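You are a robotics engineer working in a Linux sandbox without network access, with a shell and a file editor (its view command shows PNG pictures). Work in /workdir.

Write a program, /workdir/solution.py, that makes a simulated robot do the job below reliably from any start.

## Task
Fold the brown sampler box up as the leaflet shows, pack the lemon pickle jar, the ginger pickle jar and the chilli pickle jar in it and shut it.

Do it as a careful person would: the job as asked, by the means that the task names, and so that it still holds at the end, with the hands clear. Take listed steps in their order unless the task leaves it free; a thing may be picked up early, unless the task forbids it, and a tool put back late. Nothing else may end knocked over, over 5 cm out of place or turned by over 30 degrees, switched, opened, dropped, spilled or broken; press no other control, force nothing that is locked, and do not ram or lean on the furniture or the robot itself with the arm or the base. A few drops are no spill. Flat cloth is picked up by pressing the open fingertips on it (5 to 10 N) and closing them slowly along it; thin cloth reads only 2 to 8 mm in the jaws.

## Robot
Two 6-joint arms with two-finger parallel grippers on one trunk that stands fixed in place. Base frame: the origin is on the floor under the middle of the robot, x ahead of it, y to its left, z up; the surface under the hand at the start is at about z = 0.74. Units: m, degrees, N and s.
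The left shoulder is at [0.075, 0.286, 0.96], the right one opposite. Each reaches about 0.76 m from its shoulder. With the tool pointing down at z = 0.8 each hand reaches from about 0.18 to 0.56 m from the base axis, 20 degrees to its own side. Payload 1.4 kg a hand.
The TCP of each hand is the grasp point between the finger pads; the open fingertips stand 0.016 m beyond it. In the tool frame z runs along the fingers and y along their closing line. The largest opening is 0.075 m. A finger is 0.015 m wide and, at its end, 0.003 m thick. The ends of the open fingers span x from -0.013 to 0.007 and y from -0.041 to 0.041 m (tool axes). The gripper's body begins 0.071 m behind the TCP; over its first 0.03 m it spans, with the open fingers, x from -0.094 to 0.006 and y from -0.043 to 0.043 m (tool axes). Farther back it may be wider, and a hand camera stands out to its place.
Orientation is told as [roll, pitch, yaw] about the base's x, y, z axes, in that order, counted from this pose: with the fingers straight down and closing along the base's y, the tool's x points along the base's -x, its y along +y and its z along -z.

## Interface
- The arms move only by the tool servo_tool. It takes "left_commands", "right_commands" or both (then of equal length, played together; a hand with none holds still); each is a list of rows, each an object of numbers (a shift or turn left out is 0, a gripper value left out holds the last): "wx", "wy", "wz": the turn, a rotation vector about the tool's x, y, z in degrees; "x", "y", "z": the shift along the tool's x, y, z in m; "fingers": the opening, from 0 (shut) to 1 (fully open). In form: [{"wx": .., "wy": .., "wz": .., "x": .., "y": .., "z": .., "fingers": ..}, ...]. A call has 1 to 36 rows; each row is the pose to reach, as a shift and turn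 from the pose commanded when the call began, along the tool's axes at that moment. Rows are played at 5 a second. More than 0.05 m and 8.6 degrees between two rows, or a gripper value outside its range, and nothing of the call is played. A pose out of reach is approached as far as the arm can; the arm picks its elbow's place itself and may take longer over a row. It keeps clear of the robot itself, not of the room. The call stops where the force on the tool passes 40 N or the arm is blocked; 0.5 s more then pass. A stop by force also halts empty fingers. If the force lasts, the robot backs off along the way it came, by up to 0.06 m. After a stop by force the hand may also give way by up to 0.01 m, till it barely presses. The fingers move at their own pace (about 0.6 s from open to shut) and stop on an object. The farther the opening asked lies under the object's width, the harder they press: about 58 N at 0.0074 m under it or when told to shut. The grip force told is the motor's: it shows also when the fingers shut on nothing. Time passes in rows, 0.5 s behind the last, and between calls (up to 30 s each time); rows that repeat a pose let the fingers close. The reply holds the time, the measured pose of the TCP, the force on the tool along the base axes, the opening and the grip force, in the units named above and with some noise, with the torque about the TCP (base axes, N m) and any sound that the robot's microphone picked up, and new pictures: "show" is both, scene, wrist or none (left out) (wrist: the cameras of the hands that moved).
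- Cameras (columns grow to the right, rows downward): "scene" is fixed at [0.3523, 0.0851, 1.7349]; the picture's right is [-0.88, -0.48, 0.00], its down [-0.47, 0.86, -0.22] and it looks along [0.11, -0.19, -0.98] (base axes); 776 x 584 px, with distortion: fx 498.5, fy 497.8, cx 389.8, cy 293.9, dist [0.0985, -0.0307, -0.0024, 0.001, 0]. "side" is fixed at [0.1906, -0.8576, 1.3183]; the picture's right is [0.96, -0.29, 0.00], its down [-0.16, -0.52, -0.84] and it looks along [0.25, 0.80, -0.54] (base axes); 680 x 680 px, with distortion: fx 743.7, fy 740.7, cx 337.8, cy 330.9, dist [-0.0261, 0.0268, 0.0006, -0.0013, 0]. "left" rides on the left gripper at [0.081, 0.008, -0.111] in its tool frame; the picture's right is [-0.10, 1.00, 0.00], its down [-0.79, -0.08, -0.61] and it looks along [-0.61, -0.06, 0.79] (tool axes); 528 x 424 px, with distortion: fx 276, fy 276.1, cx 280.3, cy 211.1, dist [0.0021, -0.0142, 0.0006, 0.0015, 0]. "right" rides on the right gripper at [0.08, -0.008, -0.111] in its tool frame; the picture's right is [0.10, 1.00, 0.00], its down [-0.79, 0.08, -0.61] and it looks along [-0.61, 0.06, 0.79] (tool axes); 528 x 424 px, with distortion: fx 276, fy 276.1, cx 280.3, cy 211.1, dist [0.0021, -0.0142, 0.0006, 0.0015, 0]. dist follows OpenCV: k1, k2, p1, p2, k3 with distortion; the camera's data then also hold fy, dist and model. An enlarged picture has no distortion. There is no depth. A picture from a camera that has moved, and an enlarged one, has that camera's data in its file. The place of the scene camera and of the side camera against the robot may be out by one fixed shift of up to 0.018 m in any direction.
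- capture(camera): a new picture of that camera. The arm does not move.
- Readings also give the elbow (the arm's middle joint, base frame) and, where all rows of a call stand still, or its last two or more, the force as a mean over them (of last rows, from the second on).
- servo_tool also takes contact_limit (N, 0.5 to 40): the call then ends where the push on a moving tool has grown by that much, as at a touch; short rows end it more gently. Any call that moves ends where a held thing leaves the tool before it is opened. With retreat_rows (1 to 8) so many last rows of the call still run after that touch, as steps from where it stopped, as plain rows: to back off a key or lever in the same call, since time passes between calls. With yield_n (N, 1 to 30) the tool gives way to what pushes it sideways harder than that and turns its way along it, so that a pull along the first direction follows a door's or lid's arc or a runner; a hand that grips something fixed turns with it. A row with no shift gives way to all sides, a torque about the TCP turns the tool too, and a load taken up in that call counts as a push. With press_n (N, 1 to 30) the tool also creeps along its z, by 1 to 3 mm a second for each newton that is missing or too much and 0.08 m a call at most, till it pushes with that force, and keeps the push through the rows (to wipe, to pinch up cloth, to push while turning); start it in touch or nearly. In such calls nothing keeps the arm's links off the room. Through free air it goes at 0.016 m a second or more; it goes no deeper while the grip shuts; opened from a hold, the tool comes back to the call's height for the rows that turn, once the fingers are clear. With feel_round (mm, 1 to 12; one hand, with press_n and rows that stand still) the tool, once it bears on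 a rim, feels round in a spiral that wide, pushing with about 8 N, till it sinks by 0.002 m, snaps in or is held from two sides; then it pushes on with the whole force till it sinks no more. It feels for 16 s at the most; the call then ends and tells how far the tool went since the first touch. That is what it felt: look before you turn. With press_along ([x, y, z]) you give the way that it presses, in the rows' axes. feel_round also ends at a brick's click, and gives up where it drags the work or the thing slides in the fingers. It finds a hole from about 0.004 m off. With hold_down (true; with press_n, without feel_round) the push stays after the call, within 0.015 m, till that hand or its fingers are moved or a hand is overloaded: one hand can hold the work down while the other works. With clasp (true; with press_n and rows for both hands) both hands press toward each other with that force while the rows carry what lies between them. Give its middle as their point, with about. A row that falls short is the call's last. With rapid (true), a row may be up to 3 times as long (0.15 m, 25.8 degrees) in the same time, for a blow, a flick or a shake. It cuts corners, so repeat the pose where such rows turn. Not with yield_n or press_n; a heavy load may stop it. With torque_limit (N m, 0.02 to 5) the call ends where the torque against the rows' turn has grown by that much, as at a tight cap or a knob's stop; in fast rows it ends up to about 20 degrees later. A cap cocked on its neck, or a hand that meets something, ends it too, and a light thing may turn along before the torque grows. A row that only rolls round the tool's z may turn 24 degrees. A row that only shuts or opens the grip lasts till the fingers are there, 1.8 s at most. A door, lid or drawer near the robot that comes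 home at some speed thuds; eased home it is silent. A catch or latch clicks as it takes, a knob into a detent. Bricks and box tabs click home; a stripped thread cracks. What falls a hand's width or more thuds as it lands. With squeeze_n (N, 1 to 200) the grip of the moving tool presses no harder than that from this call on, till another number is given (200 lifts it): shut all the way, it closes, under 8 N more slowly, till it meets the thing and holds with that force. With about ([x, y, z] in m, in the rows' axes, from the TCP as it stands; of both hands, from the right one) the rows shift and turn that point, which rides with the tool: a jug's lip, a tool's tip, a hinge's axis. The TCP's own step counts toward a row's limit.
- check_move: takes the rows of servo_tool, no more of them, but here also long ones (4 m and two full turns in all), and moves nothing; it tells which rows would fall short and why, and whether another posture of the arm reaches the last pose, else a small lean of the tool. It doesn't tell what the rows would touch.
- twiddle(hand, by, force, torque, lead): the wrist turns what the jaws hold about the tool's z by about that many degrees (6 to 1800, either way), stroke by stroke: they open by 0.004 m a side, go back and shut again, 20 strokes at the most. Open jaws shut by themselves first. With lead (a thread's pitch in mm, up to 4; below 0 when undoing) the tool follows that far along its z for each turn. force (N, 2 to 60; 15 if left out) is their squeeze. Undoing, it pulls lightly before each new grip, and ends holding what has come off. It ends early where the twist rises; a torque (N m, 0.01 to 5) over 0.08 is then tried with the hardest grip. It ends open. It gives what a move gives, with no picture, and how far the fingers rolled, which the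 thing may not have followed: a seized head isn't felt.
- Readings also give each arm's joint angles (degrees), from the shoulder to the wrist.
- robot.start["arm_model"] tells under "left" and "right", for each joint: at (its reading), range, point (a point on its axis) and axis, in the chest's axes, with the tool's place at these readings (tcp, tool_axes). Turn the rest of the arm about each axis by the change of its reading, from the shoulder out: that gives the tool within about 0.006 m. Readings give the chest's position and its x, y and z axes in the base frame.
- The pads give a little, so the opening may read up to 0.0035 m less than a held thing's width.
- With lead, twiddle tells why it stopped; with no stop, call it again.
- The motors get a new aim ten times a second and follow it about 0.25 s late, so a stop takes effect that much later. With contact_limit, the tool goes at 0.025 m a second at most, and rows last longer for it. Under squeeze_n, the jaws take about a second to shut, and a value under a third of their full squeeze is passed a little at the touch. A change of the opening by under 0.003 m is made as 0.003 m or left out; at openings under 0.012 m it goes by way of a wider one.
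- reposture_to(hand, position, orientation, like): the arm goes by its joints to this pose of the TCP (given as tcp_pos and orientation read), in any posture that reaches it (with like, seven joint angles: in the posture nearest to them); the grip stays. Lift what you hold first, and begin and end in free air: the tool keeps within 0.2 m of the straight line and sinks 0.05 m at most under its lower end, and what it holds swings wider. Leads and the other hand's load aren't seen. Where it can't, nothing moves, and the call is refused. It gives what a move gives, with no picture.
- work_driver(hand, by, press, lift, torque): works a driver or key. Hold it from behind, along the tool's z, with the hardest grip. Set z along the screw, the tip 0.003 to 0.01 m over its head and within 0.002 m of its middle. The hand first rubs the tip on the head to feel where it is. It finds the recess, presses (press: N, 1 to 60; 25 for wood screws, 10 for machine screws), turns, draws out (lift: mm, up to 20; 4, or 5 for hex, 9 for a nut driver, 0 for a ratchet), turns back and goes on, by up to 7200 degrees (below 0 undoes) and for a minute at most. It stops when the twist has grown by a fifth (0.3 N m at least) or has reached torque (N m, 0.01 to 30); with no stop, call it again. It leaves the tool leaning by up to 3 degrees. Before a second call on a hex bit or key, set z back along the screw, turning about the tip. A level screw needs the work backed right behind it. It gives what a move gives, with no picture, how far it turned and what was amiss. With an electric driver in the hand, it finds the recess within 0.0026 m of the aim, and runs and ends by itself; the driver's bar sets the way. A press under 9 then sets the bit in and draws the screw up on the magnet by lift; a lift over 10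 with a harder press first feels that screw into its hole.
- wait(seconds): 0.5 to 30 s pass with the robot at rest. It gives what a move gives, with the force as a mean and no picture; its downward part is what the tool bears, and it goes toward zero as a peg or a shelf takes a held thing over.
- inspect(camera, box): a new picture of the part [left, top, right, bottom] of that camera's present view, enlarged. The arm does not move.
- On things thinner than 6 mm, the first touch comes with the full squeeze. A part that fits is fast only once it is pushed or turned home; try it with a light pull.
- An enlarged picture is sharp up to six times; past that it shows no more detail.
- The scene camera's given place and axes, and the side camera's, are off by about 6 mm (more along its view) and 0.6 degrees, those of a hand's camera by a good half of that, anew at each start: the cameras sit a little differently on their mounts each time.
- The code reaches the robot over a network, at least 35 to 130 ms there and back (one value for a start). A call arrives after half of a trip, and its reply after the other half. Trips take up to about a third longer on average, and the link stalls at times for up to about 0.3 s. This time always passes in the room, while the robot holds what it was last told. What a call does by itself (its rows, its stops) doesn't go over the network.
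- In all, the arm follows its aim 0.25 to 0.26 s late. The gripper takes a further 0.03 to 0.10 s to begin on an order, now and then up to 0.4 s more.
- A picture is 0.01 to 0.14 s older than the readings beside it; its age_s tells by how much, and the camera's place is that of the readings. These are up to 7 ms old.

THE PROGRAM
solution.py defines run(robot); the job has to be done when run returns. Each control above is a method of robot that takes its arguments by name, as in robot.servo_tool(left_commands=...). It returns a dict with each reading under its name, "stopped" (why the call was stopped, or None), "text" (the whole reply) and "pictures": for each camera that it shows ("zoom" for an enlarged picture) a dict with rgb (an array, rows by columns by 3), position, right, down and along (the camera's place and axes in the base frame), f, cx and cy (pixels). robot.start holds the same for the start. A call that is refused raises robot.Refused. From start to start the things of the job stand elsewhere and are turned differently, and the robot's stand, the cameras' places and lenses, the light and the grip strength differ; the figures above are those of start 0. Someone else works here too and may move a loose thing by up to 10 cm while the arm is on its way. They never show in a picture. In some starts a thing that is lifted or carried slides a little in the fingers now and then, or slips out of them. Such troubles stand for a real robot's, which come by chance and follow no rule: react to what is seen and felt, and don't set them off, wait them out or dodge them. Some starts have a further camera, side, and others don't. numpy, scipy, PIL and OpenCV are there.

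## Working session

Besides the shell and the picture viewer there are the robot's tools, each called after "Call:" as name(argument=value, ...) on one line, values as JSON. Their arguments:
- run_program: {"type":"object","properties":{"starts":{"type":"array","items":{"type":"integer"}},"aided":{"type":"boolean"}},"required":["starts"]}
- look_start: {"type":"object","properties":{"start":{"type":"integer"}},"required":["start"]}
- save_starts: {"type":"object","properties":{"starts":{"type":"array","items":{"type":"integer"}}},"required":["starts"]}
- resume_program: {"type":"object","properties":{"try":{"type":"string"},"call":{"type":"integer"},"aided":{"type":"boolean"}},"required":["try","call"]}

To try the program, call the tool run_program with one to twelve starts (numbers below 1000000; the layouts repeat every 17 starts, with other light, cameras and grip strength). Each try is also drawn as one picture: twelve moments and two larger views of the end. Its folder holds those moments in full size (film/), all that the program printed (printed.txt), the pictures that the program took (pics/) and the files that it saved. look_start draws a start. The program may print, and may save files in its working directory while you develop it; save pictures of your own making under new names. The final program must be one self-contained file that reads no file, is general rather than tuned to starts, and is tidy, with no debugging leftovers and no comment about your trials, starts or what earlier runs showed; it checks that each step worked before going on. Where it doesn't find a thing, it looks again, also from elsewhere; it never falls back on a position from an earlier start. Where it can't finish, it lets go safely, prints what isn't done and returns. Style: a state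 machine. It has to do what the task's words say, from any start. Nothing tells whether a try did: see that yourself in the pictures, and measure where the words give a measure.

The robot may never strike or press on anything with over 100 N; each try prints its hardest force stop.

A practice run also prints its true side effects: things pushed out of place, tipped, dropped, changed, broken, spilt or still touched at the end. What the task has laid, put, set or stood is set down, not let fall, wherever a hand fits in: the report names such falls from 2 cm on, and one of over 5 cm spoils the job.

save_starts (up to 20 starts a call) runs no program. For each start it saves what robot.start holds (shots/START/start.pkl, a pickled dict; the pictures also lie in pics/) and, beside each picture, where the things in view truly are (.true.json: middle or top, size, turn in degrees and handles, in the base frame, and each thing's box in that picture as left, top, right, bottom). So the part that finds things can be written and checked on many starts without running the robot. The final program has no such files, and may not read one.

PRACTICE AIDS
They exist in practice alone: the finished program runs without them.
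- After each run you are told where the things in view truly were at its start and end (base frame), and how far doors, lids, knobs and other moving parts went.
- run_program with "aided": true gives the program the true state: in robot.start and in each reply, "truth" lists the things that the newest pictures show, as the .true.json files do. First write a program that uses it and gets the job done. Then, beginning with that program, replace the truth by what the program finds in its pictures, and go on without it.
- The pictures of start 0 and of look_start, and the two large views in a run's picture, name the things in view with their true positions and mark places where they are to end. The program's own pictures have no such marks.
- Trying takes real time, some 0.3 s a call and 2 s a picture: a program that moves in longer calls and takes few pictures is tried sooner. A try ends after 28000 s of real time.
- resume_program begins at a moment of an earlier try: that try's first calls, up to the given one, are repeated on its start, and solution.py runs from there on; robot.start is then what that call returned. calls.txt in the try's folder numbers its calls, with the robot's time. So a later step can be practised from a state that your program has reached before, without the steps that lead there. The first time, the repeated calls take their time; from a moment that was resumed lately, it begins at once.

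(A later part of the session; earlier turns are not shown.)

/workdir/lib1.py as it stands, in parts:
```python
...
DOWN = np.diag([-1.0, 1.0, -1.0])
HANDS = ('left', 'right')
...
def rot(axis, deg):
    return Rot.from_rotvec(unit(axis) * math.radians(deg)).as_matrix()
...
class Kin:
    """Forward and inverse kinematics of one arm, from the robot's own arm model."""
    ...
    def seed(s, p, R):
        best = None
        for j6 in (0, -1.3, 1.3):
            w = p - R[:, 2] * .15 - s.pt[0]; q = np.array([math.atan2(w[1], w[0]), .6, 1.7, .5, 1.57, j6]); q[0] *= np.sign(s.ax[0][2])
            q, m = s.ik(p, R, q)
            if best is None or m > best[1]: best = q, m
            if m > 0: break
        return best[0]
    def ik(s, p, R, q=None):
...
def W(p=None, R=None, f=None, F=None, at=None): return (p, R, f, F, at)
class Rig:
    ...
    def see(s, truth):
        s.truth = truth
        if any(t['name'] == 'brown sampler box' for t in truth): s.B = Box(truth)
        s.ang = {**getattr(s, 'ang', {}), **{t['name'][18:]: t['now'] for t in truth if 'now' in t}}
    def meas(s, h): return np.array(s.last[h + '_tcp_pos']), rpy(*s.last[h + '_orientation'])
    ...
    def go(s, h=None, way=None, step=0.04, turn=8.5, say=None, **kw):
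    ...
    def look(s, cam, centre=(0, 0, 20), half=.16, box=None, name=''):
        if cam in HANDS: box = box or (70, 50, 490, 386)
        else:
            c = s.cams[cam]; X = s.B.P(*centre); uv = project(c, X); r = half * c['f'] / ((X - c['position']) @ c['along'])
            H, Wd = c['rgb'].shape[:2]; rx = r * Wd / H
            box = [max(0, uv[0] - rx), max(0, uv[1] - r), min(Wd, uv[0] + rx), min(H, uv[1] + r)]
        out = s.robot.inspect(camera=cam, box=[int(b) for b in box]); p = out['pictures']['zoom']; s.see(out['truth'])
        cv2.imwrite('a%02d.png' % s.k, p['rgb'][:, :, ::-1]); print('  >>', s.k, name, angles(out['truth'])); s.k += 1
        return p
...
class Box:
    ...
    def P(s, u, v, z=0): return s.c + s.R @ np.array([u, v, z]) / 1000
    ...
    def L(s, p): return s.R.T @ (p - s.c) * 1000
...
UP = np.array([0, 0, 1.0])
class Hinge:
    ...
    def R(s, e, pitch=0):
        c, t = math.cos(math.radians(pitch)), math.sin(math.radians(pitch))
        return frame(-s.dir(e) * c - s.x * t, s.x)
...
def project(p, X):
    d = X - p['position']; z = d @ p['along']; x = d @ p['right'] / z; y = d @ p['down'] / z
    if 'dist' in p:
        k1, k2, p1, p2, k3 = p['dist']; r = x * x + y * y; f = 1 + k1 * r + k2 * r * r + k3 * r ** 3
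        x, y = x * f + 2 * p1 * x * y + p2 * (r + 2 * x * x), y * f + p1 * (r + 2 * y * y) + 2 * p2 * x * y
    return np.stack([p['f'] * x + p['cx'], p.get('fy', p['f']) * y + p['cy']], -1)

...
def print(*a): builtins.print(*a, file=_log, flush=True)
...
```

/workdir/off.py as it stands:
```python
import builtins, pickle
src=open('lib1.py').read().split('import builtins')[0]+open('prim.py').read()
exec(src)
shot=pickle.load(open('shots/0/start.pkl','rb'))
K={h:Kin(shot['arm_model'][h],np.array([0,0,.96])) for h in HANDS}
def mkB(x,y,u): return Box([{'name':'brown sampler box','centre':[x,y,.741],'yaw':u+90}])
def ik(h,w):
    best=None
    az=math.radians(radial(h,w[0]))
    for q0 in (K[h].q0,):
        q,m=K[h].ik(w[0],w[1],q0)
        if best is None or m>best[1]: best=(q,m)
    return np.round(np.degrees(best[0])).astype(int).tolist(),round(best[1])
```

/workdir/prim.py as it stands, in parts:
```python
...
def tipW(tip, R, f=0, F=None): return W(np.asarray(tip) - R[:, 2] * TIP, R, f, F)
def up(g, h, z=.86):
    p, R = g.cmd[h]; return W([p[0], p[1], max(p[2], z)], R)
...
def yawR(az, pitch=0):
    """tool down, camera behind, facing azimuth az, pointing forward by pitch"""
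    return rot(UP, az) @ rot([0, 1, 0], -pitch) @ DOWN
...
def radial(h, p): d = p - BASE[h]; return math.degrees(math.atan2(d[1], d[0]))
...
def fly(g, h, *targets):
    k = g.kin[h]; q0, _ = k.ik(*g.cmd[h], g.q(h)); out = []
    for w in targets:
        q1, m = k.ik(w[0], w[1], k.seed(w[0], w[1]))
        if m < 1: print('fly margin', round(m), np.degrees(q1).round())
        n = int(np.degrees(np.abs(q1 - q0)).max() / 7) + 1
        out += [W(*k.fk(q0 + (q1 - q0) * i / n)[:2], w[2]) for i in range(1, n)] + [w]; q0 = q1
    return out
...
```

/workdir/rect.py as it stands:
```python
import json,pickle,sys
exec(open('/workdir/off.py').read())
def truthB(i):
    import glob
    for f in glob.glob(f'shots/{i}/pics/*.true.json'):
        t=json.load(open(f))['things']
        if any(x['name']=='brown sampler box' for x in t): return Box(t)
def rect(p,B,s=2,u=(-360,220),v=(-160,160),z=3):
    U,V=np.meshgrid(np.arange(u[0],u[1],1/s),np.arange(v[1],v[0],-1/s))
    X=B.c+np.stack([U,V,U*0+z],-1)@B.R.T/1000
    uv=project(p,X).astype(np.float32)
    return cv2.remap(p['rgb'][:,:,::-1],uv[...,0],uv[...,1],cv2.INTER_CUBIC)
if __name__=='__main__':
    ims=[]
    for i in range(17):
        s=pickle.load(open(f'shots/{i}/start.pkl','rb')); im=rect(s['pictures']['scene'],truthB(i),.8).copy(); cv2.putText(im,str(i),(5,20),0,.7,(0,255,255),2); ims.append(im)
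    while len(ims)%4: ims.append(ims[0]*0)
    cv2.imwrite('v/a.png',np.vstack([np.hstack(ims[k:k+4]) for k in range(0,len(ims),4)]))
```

```bash
cd /workdir; for n in 025 026 027 028 029 ; do echo "=========== $n"; sed -n '/^def main/,$p' runs/${n}_start0/solution.py; done; for f in e12.py e14.py; do echo "=========== $f"; cat $f; done; echo ====049; sed -n '/^def main/,$p' runs/049_start0/solution.py; for f in e15.py e16.py e17.py; do echo "=========== $f"; cat $f; done
```

```text
=========== 025
def main(robot):
    g=Rig(robot,0); B=g.B
    RR=B.R@rot([0,1,0],-20)@DOWN
    hold(g,'right',B.P(-150,0,1),RR)
    RL=B.R@rot([0,0,1],-90)@rot([0,1,0],-25)@DOWN
    g.go('left',[tipW(B.P(110,100,130),RL)])
    ear(g,'left',1,1,RL,lean=13); g.look('left')
    ear(g,'left',1,-1,RL,lean=13); g.look('left')
    hold(g,'left',B.P(150,0,1),RL)
    RR=B.R@rot([0,1,0],-5)@DOWN
    g.go('right',[tipW(B.P(-150,0,20),None if 0 else B.R@rot([0,1,0],-20)@DOWN),tipW(B.P(-150,0,90),RR)])
    ear(g,'right',-1,-1,RR,lean=13); g.look('right')
    ear(g,'right',-1,1,RR,lean=13); g.look('right')
=========== 026
def main(robot):
    g=Rig(robot,0); B=g.B
    RR=B.R@rot([0,1,0],-20)@DOWN
    hold(g,'right',B.P(-150,0,1),RR)
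    RL=B.R@rot([0,0,1],-90)@rot([0,1,0],-25)@DOWN
    g.go('left',[tipW(B.P(110,100,130),RL)])
    ear(g,'left',1,1,RL,lean=13); g.look('left')
    ear(g,'left',1,-1,RL,lean=13); g.look('left')
    hold(g,'left',B.P(150,0,1),RL)
    RR=B.R@rot([0,1,0],-5)@DOWN
    g.go('right',[tipW(B.P(-150,0,20),None if 0 else B.R@rot([0,1,0],-20)@DOWN),tipW(B.P(-150,0,90),RR)])
    ear(g,'right',-1,-1,RR,lean=13); g.look('right')
    ear(g,'right',-1,1,RR,lean=13); g.look('right')
=========== 027
def main(robot):
    g=Rig(robot,0); B=g.B
    RL=B.R@rot([0,0,1],-100)@rot([0,1,0],-38)@DOWN
    ear(g,'left',1,-1,RL,lean=13); g.look('left')
    RL=B.R@rot([0,0,1],-90)@rot([0,1,0],-20)@DOWN
    hold(g,'left',B.P(120,10,1),RL)
    RR=B.R@rot([0,1,0],-5)@DOWN
    g.go('right',[tipW(B.P(-150,0,20),B.R@rot([0,1,0],-20)@DOWN),tipW(B.P(-150,0,90),RR)])
    ear(g,'right',-1,-1,RR,lean=13); g.look('right')
    ear(g,'right',-1,1,RR,lean=13); g.look('right')
    hold(g,'right',B.P(-115,0,1),B.R@rot([0,1,0],-15)@DOWN)
    g.go('left',[tipW(B.P(120,10,20),RL),tipW(B.P(120,10,90),RL)])
    g.look('side',half=.22); g.look('scene',half=.22)
=========== 028
def main(robot):
    g=Rig(robot,0); B=g.B
    p,R=g.cmd['left']; g.go('left',[W(p+UP*.02,R),W(p+UP*.1,R)])
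    j=np.array([.472,.058,.766]); R=yawR(-30,10)
    g.go('left',[W(j+UP*.1,R,.075),W(j,R,.075),W(j,R,.03),W(j,R,.03)],say='jar'); g.look('left')
    k=np.array([.52,.19,.766]); R=yawR(-15,10)
    g.go('left',[W(j+UP*.06),W(k+UP*.06,R),W(k+UP*.01,R),W(k,R),W(k,R),W(k,R,.075),W(k,R,.075),W(k+UP*.1,R)],say='parked')
    h='right'; H=Hinge(B.P(10,-81.5,1.5),B.D(0,-1),UP,B.D(-1,0))
    g.go(h,[H.arc(85,40,r=90),H.arc(85,40,r=20),H.arc(85,0,r=20),H.arc(85,0,r=20)],say='pinch')
    carry(g,h,(.385,-.09),85)
    g.go(h,[W(f=.04),W(f=.04),up(g,h,.85)]); B=refresh(g); g.look('side',half=.25)
    hold(g,'left',B.P(40,0,1),yawR(-45,10))
    ear(g,'right',-1,1,yawR(45,0),lean=13); g.look('right')
    p,R=g.cmd['left']; g.go('left',[W(p+UP*.02,R),W(p+UP*.1,R),tipW(B.P(110,-60,130),yawR(-45,10))])
    hold(g,'right',B.P(-40,0,1),yawR(45,10))
    ear(g,'left',1,-1,yawR(-45,8),lean=13); g.look('left')
    g.look('side',half=.25); g.look('scene',half=.25)
=========== 029
def main(robot):
    g=Rig(robot,0); B=g.B
    off(g,'right',B.P(-150,60,110),yawR(45,0))
    hold(g,'left',B.P(110,0,1),yawR(-45,10))
    ear(g,'right',-1,1,yawR(45,0),lean=13); g.look('right')
    off(g,'left',B.P(150,-60,130),yawR(-45,10))
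    hold(g,'right',B.P(-115,0,1),yawR(30,10))
    ear(g,'left',1,-1,yawR(-45,8),lean=13); g.look('left')
    g.look('side',half=.25); g.look('scene',half=.25)
    h='left'; H=Hinge(B.P(142.5,-10,1.5),B.D(1,0),UP,B.D(0,1))
    print([margin(g,h,[H.inner(H.pt(0),e,45)]) for e in (87,120,145)])
    ok=claw(g,h,H,49,look=True,stages=2); g.look('side',(120,0,20))
=========== e12.py
def main(robot):
    g=Rig(robot,0); B=g.B
    off(g,'left',B.P(200,0,100),yawR(-20,0))
    off(g,'right')
    h='right'; S=Hinge(B.P(-30,-81.5,1.5),B.D(0,-1),UP,B.D(-1,0)); pit=20; e=75
    g.go(h,[S.arc(e,40,r=90,pitch=pit),S.arc(e,40,r=20,pitch=pit),S.arc(e,0,r=20,pitch=pit),S.arc(e,0,r=20,pitch=pit)],say='pinch')
    p,R=g.cmd[h]; g.go(h,[W(p+UP*.028)],step=.01,say='lifted')
    H=Hinge(B.P(86.5,0,1.5),B.D(1,0),UP,B.D(0,1))
    g.go('left',[H.inner(B.P(230,0,50),45,0),H.inner(B.P(215,0,9),45,0),H.inner(B.P(175,0,7),45,0)],say='under'); g.look('left')
    g.go(h,[W(p+UP*.014),W(p,R),S.arc(88,0,r=20,pitch=pit),S.arc(88,0,r=20,pitch=pit,F=-UP*15)],step=.01,say='down'); g.look('left')
    def at(a,psi,e,w=0,r=33,f=None): return H.inner(chain(H,a,psi,r,3),e,w,f)
    g.go('left',[at(a,a*.25,45+a*.15) for a in steps(5,45)],say='45'); g.look('left')
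    g.go('left',[at(a,a*.25,45+a*.15) for a in steps(45,90)],say='90'); g.look('left')
    g.go('left',[at(90,s,60,min(65,(s-22)*1.2)) for s in steps(22,90)],say='psi90'); g.look('left'); g.look('side',(60,0,20))
    g.go('left',[at(90,90+45*k,60+25*k,65-28*k) for k in np.linspace(0,1,8)],say='psi135'); g.look('left'); g.tell('right')
    g.go('left',[at(90,135+40*k,85+5*k,37-24*k) for k in np.linspace(0,1,8)],say='psi175'); g.look('left')
    g.go('left',[W(f=0)]*3,say='shut'); g.look('left')
=========== e14.py
def main(robot):
    g=Rig(robot,0); B=g.B
    g.cmd['left']=g.meas('left')
    carry(g,'left',(.34,-.075),90,lift=.001); g.look('left'); B=g.B
    H=Hinge(B.P(86.5,0,1.5),B.D(1,0),UP,B.D(0,1))
    def at(v,z,f,p=0,u=83): return tipW(B.P(u,v,z),H.R(90,p),f/1000)
    g.go('left',[at(45,18,12,-20)]*2+[at(45,16,9,-24)],say='loose'); g.look('left')
    for p,z in ((28,14),(31,12),(32,9),(32,5),(32,1),(32,-3),(32,-7),(32,-11),(32,-15)):
        g.go('left',[at(45,z+2,9,-p+1),at(45,z,9,-p)],say='press'); g.look('left')
        if g.force('left')[2]>30 or g.ang['wall top']>86: break
    g.look('side',(60,0,20),half=.1)
    g.go('left',[at(45,20,9,-26),at(45,20,25,-26),at(45,20,25,-26)],say='ease'); g.look('left'); g.look('side',(60,0,20),half=.1)
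====049
def main(robot):
    g=Rig(robot,0); B=g.B
    R=frame(B.D(math.sin(math.radians(30)),0,-math.cos(math.radians(30))),B.D(-1,0))
    def T(s,u,vin,z,w,f=None): return tipW(B.P(u,s*(vin+w/2),z),R,(w if f is None else f)/1000)
    for s in (1,-1):
        g.go('right',[up(g,'right'),T(s,-120,38,80,60),T(s,-115,38,22,60)],say='by')
        g.go('right',[T(s,u,38,22,60) for u in (-95,-80,-65)]+[T(s,-50,45,22,50),T(s,-45,55,22,36)],say='push'); g.look('right')
        g.go('right',[T(s,-42,66,22,22),T(s,-42,76,22,7,0),T(s,-42,76,22,7,0),T(s,-42,76,22,7,0)],say='shut'); g.look('right')
        g.go('right',[T(s,-42,70,22,20),T(s,-42,70,70,20)],say='off'); g.look('right')
    flat=g.cmd['left']
    g.go('left',tilt(g,'left',6),say='tilt')
    F=Hinge(B.P(-86.5,25,1.5),B.D(-1,0),UP,B.D(0,1))
    def at(a,r,e): return tipW(F.O+F.dir(a)*r/1000+F.dir(a-90)*.003,F.R(e))
    g.go('right',[up(g,'right'),tipW(B.P(-360,25,110),F.R(70)),tipW(B.P(-360,25,40),F.R(50)),tipW(B.P(-355,25,8),F.R(50)),tipW(B.P(-318,25,8),F.R(50))],say='under'); g.look('right')
    g.go('left',[W(*flat),W(*flat,F=-UP*6)],say='flat'); g.look('right')
    g.go('right',[at(a,232-a*.5,50-a*.1) for a in steps(3,50)],say='50'); g.look('side',(-150,0,60),half=.22)
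    g.go('right',[at(a,207-(a-50)*2.2,45+(a-50)*.2) for a in steps(50,94)],say='94'); g.look('side',(-150,0,60),half=.22)
    g.go('right',[at(a,207-(a-50)*2.2,45+(a-50)*.2) for a in steps(94,45)],say='back'); g.look('side',(-150,0,60),half=.22)
    p,R=g.cmd['right']; g.go('right',[W(p-R[:,2]*.06,R)],say='off'); g.look('side',(-150,0,60),half=.22)
=========== e15.py
def main(robot):
    g=Rig(robot,0); B=g.B
    flat=g.cmd['left']; sv=lambda n='': g.look('side',(-120,0,90),half=.22,name=n)
    g.go('left',tilt(g,'left',9),say='tilt')
    V=40
    F=Hinge(B.P(-86.5,V,1.5),B.D(-1,0),UP,B.D(0,1))
    def at(a,r,e,M=0): return tipW(F.O+F.dir(a)*r/1000+F.dir(a-90)*.003,F.R(e),F=F.dir(min(a,70)+110)*M if M else None)
    def T(u,z,e=45): return tipW(B.P(u,V*min(1,(u+400)/250),z),F.R(e))
    g.go('right',[up(g,'right'),T(-360,110,70),T(-360,40,50),T(-355,8,50),T(-318,8,50)],say='under'); g.look('right')
    g.go('right',[T(-310,60),T(-280,110),T(-230,150),T(-170,155),T(-110,145),T(-60,125,50),T(-50,120,50)],say='lid'); sv()
    g.go('right',[T(-120,110,40),T(-165,70,35),T(-160,30,35),T(-145,12,35),T(-116,10,35)],say='low'); sv(); g.look('right')
    def L(a): return W(*flat,F=-UP*4-F.dir(min(a,70)+110)*7,at=B.P(-100,V,25))
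    g.go(left=[W(*flat),L(20),L(20)],right=[at(14,33,35,3),at(18,33,35,7),at(20,33,35,7)],say='flat'); sv()
    A=steps(20,55); g.go(left=[L(a) for a in A],right=[at(a,33,35,7) for a in A],say='55'); sv()
    A=steps(55,110)+[110]*2; g.go(left=[L(a) for a in A],right=[at(a,35,35,7) for a in A],say='110'); sv()
    g.go(left=[W(*flat)],right=[at(a,36,35) for a in steps(110,45)]+[T(-150,40,35),T(-200,70,40),T(-260,140,60)],say='back'); sv()
    carry(g,'left',(.42,-.02),62,lift=.001); sv(); B=g.B
    for s in (1,-1):
        g.look('scene'); bk,ld=g.ang['back wall'],g.ang['lid']; print(bk,ld)
        way=[wingW(B,bk,ld,s,a,0,0) for a in steps(0,125)]; print('margin',margin(g,'right',way))
        w0=wingW(B,bk,ld,s,0,0,50,out=60)
        g.go('right',[up(g,'right',max(1.0,w0[0][2])),W(w0[0]+UP*.03,w0[1],.05),w0,wingW(B,bk,ld,s,0,0,50)],say='by'); sv()
        g.go('right',[W(f=0)]*2,say='pinch'); g.look('right')
        g.go('right',way,say='bent'); sv()
        g.go('right',[wingW(B,bk,ld,s,a,0,0) for a in steps(125,70)]+[wingW(B,bk,ld,s,70,0,25)]*2+[wingW(B,bk,ld,s,70,0,25,out=60)],say='off'); sv()
=========== e16.py
def main(robot):
    g=Rig(robot,0); B=g.B; h='right'
    sv=lambda n='': g.look('side',(-120,0,90),half=.22,name=n)
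    def pose(b): bk=44-.15*(97-b); return bk,b-bk
    for s in (1,-1):
        def w(b,a,f,out=0,kap=0): return wingW(B,*pose(b),s,a,kap,f,out=out)
        b0=97 if s==1 else 90
        def ws(b,f,out): 
            x=w(b,0,f,out); R=w(70,0,f)[1]; return tipW(x[0]+x[1][:,2]*TIP,R,f/1000)
        g.go(h,fly(g,h,up(g,h,.98),ws(b0-4,60,65))+[ws(b0-4,60,0)],say='by'); sv()
        g.go(h,[ws(b,60-(b0-b)*1.5,0) for b in steps(b0-4,70,5)]+[w(70,0,0)]*2,say='pinch'); g.look(h)
        g.go(h,[w(70,a,0) for a in steps(0,125)],say='bent'); sv()
        g.go(h,[w(70,a,0) for a in steps(125,70)]+[w(70,70,16)]*2+[w(70,70,25,60)],say='off'); sv()
    g.go(h,fly(g,h,tipW(B.P(-220,0,250),yawR(0,20))))
    carry(g,'left',(.40,-.04),78,lift=.001); sv(); B=g.B
    b0=g.ang['lid']+g.ang['back wall']; print(b0)
    def fl(b,e,f,out=0,pitch=25): return flapW(B,*pose(b),e-b,pitch,f,out=out)
    g.go(h,fly(g,h,fl(b0,b0-15,60,45))+[fl(b0,b0-15,60)],say='by'); sv()
    g.go(h,[fl(70,70,10),fl(70,70,0),fl(70,70,0)],say='pinch'); g.look(h)
    path=list(zip(np.linspace(70,28,12),np.linspace(70,160,12)))
    g.go(h,[fl(b,e,0) for b,e in path],say='bent'); sv()
    g.go(h,[fl(b,e,0) for b,e in zip(np.linspace(28,45,6),np.linspace(160,120,6))]+[fl(45,120,20)]*2+[fl(45,120,30,60)],say='off'); sv()
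=========== e17.py
def main(robot):
    g=Rig(robot,0); B=g.B; h='right'
    sv=lambda n='': g.look('side',(-120,0,90),half=.22,name=n)
    sv(); g.look('scene',(-100,0,50),half=.2); print(g.ang)
    bk,ld=31,39
    def w(a,f,out=0,s=-1): return wingW(B,bk,ld,s,a,0,f,out=out)
    g.go(h,fly(g,h,w(0,50,65))+[w(0,50)],say='by'); g.look(h)
    g.go(h,[w(0,0)]*2,say='pinch')
    if g.width(h)<.001: g.look(h); sv(); return
    g.go(h,[w(a,0) for a in steps(0,140)],say='bent'); sv()
    g.go(h,[w(a,0) for a in steps(140,75)]+[w(75,16)]*2+[w(75,25,60)],say='off'); sv()
    g.go(h,fly(g,h,tipW(B.P(-220,0,250),yawR(0,20))))
    carry(g,'left',(.40,-.04),78,lift=.001); sv(); B=g.B
    def pose(b): bk=31-.3*(70-b); return bk,b-bk
    def fl(b,e,f,out=0,pitch=25): return flapW(B,*pose(b),e-b,pitch,f,out=out)
    g.go(h,fly(g,h,fl(68,68,60,45))+[fl(68,68,60)],say='by'); sv()
    g.go(h,[fl(68,68,10),fl(68,68,0),fl(68,68,0)],say='pinch'); g.look(h)
    if g.width(h)<.001: return
    path=list(zip(np.linspace(68,22,12),np.linspace(68,165,12)))
    g.go(h,[fl(b,e,0) for b,e in path],say='bent'); sv()
    g.go(h,[fl(b,e,0) for b,e in zip(np.linspace(22,45,6),np.linspace(165,120,6))]+[fl(45,120,20)]*2+[fl(45,120,30,60)],say='off'); sv()
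```

```bash
cd /workdir; cat > t3.py <<'E'
exec(open('rect.py').read().split("if __name__")[0])
ims=[]; S=420
for i in range(17):
    s=pickle.load(open(f'shots/{i}/start.pkl','rb')); p=s['pictures']['scene']
    Y,X=np.meshgrid(np.arange(.42,-.72,-1/S),np.arange(.92,.05,-1/S))
    uv=project(p,np.stack([X,Y,X*0+.74],-1)).astype(np.float32)
    im=cv2.remap(p['rgb'][:,:,::-1],uv[...,0],uv[...,1],cv2.INTER_LINEAR).copy()
    im=np.clip(im*(110/np.median(im[im.sum(2)>30])),0,255).astype(np.uint8)
    px=lambda P:(int((.42-P[1])*S),int((.92-P[0])*S))
    for x in np.arange(.1,.91,.1):
        for y in np.arange(-.7,.41,.1): cv2.circle(im,px((x,y)),1 if abs(y)>.01 and abs(x-.5)>.01 else 2,(255,255,0),-1)
    B=mkB(.385,-.09,85); cv2.polylines(im,[np.array([px(B.P(u,v)) for u,v in ((192,82),(192,-82),(-338,-82),(-338,82))])],True,(0,255,255),1)
    cv2.putText(im,str(i),(5,20),0,.7,(0,255,255),2); ims.append(im)
while len(ims)%4: ims.append(ims[0]*0)
cv2.imwrite('v/a.png',np.vstack([np.hstack(ims[k:k+4]) for k in range(0,len(ims),4)]))
E
python3 t3.py
```

```text
(no output)
```

View /workdir/v/a.png

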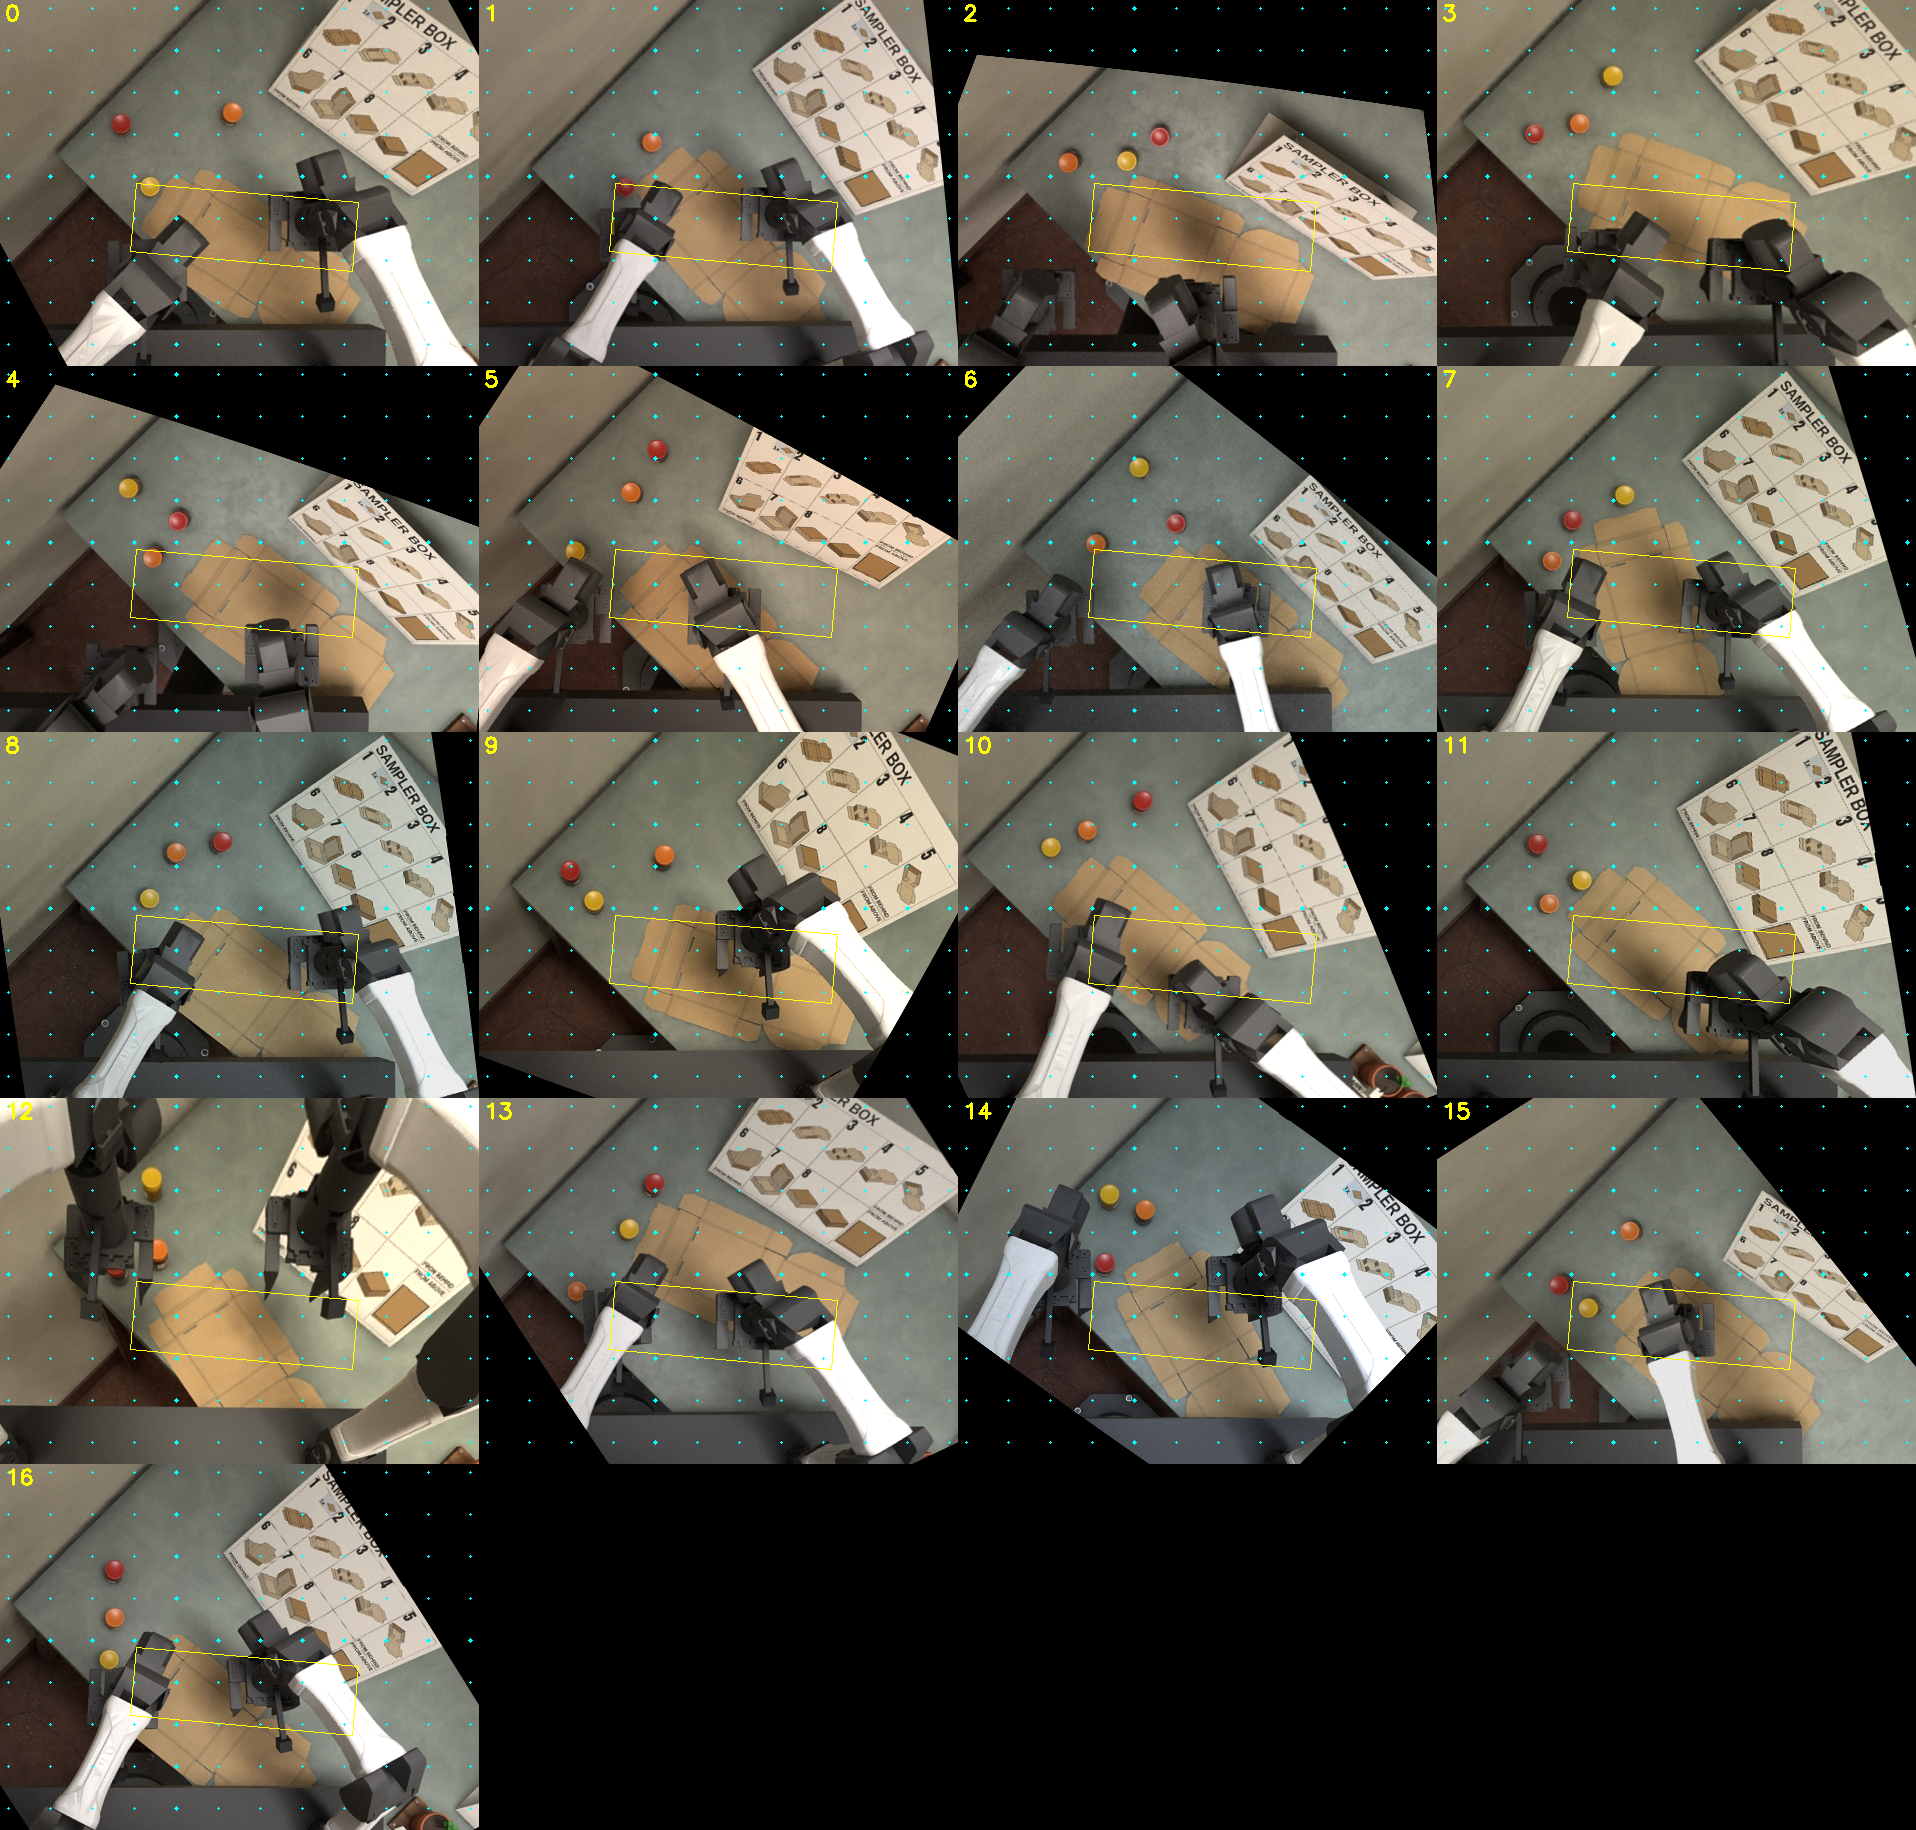

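```bash
cd /workdir; cat > t3.py <<'E'
exec(open('rect.py').read().split("if __name__")[0])
ims=[]; S=420
for i in (2,4,6,10,11,14,15,16):
    s=pickle.load(open(f'shots/{i}/start.pkl','rb')); print(i,list(s['pictures']),s['pictures']['scene']['position'],s['pictures']['side']['position'])
    ims.append(cv2.resize(s['pictures']['side']['rgb'][:,:,::-1],(420,420))); cv2.putText(ims[-1],str(i),(5,20),0,.7,(0,255,255),2)
cv2.imwrite('v/a.png',np.vstack([np.hstack(ims[k:k+4]) for k in range(0,len(ims),4)]))
E
python3 t3.py
```

```text
2 ['scene', 'right', 'left', 'side'] [ 0.6763 -0.1453  1.7148] [-0.7061 -0.6435  2.0162]
4 ['scene', 'right', 'left', 'side'] [ 0.6698 -0.2158  1.728 ] [-1.2942 -0.6429  2.1778]
6 ['scene', 'right', 'left', 'side'] [ 0.4675 -0.2348  2.129 ] [-0.8151 -0.4282  2.0825]
10 ['scene', 'right', 'left', 'side'] [0.4339 0.2035 1.7672] [ 0.3971 -0.6817  1.4565]
11 ['scene', 'right', 'left', 'side'] [0.4    0.3323 1.7293] [ 0.3698 -0.5877  1.5259]
14 ['scene', 'right', 'left', 'side'] [0.2152 0.1023 1.7209] [-0.3495 -0.0632  1.3746]
15 ['scene', 'right', 'left', 'side'] [ 0.4864 -0.3233  2.0877] [-0.8288 -0.7202  1.9027]
16 ['scene', 'right', 'left', 'side'] [0.2554 0.2822 2.0641] [ 0.5    -0.6475  1.4585]
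```

View /workdir/v/a.png

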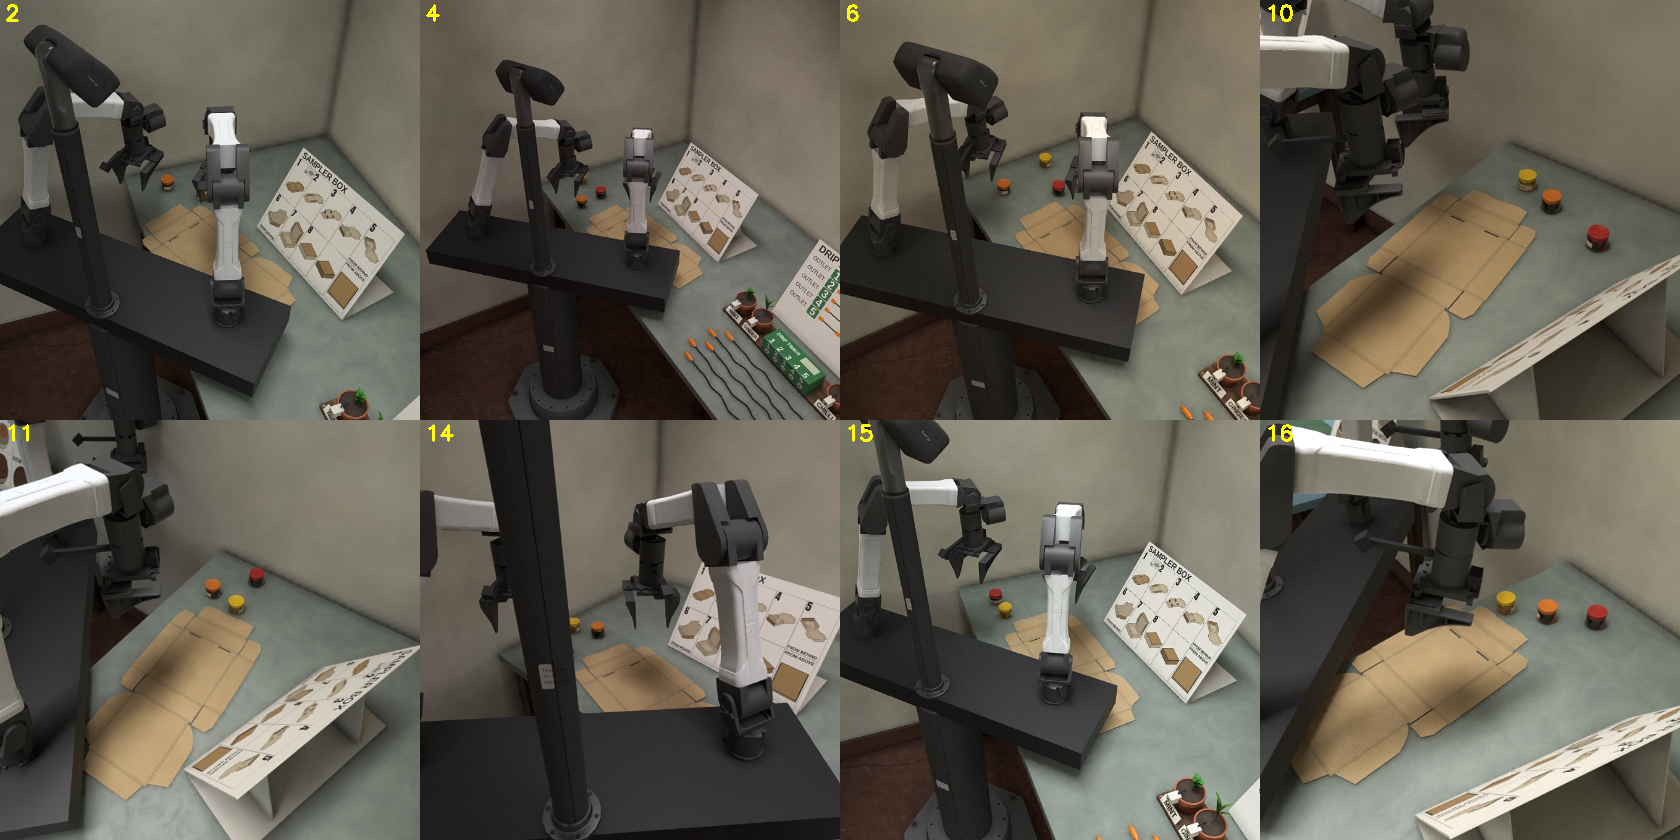

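```bash
cd /workdir
cat > e30.py <<'E'
def main(robot):
    g=Rig.__new__(Rig); g.robot=robot; g.last=robot.start; g.rec=[]; g.allow=True; g.k=0; g.cams=robot.start['pictures']
    g.kin={h:Kin(robot.start['arm_model'][h],np.array([0,0,.96])) for h in HANDS}; g.cmd={h:g.meas(h) for h in HANDS}
    g.see(robot.start['truth']); B=g.B
    data=[]; rng=np.random.default_rng(5)
    def keep(cam):
        out=robot.capture(camera=cam); p=dict(out['pictures'][cam]); p['rgb']=cv2.imencode('.jpg',p['rgb'],[1,96])[1]
        data.append((cam,p,{k:v for k,v in g.last.items() if k!='pictures'},out['truth']))
    park={'left':W([.30,.42,1.0],yawR(25)),'right':W([.24,-.52,1.0],yawR(-50))}
    g.go('left',fly(g,'left',up(g,'left',.98),park['left']))
    for h in ('right','left'):
        if h=='left':
            g.go('right',fly(g,'right',up(g,'right',.98),park['right'])); keep('scene'); keep('side')
        n=0
        for _ in range(400):
            if n>=16: break
            tip=B.P(rng.uniform(-120,120),rng.uniform(-70,70),rng.uniform(90,170))
            az=radial(h,tip); R=rot(UP,az)@rot([0,1,0],-rng.uniform(-15,25))@rot([1,0,0],rng.uniform(-40,40))@rot(UP,rng.uniform(-70,70))@DOWN
            w=tipW(tip,R,.075); q,m=g.kin[h].ik(w[0],R,g.kin[h].seed(w[0],R))
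            cam=w[0]+R@[.08,0,-.111]; look=R@[-.61,0,.79]; hit=cam+look*(.74-cam[2])/look[2]; L=B.L(hit)
            if m<10 or min(cam[0],(w[0]-R[:,2]*.15)[0],tip[0])<.25 or look[2]>-.6 or abs(L[1])>110 or not -200<L[0]<150 or (w[0]-R[:,0]*.09)@[1,-1,0]>.68: continue
            g.go(h,fly(g,h,w)); keep(h); n+=1
            if n%4==0:
                for ax in (0,1):
                  for sg in (1,-1):
                    if n%8: continue
                    g.go(h,[W(w[0],rot(rot(UP,az)[:,ax],6*sg)@R),w]); keep(h)
    pickle.dump((data,robot.start['arm_model']),open('data.pkl','wb'))
E
cat lib1.py prim.py e30.py > solution.py
```

```text
(no output)
```

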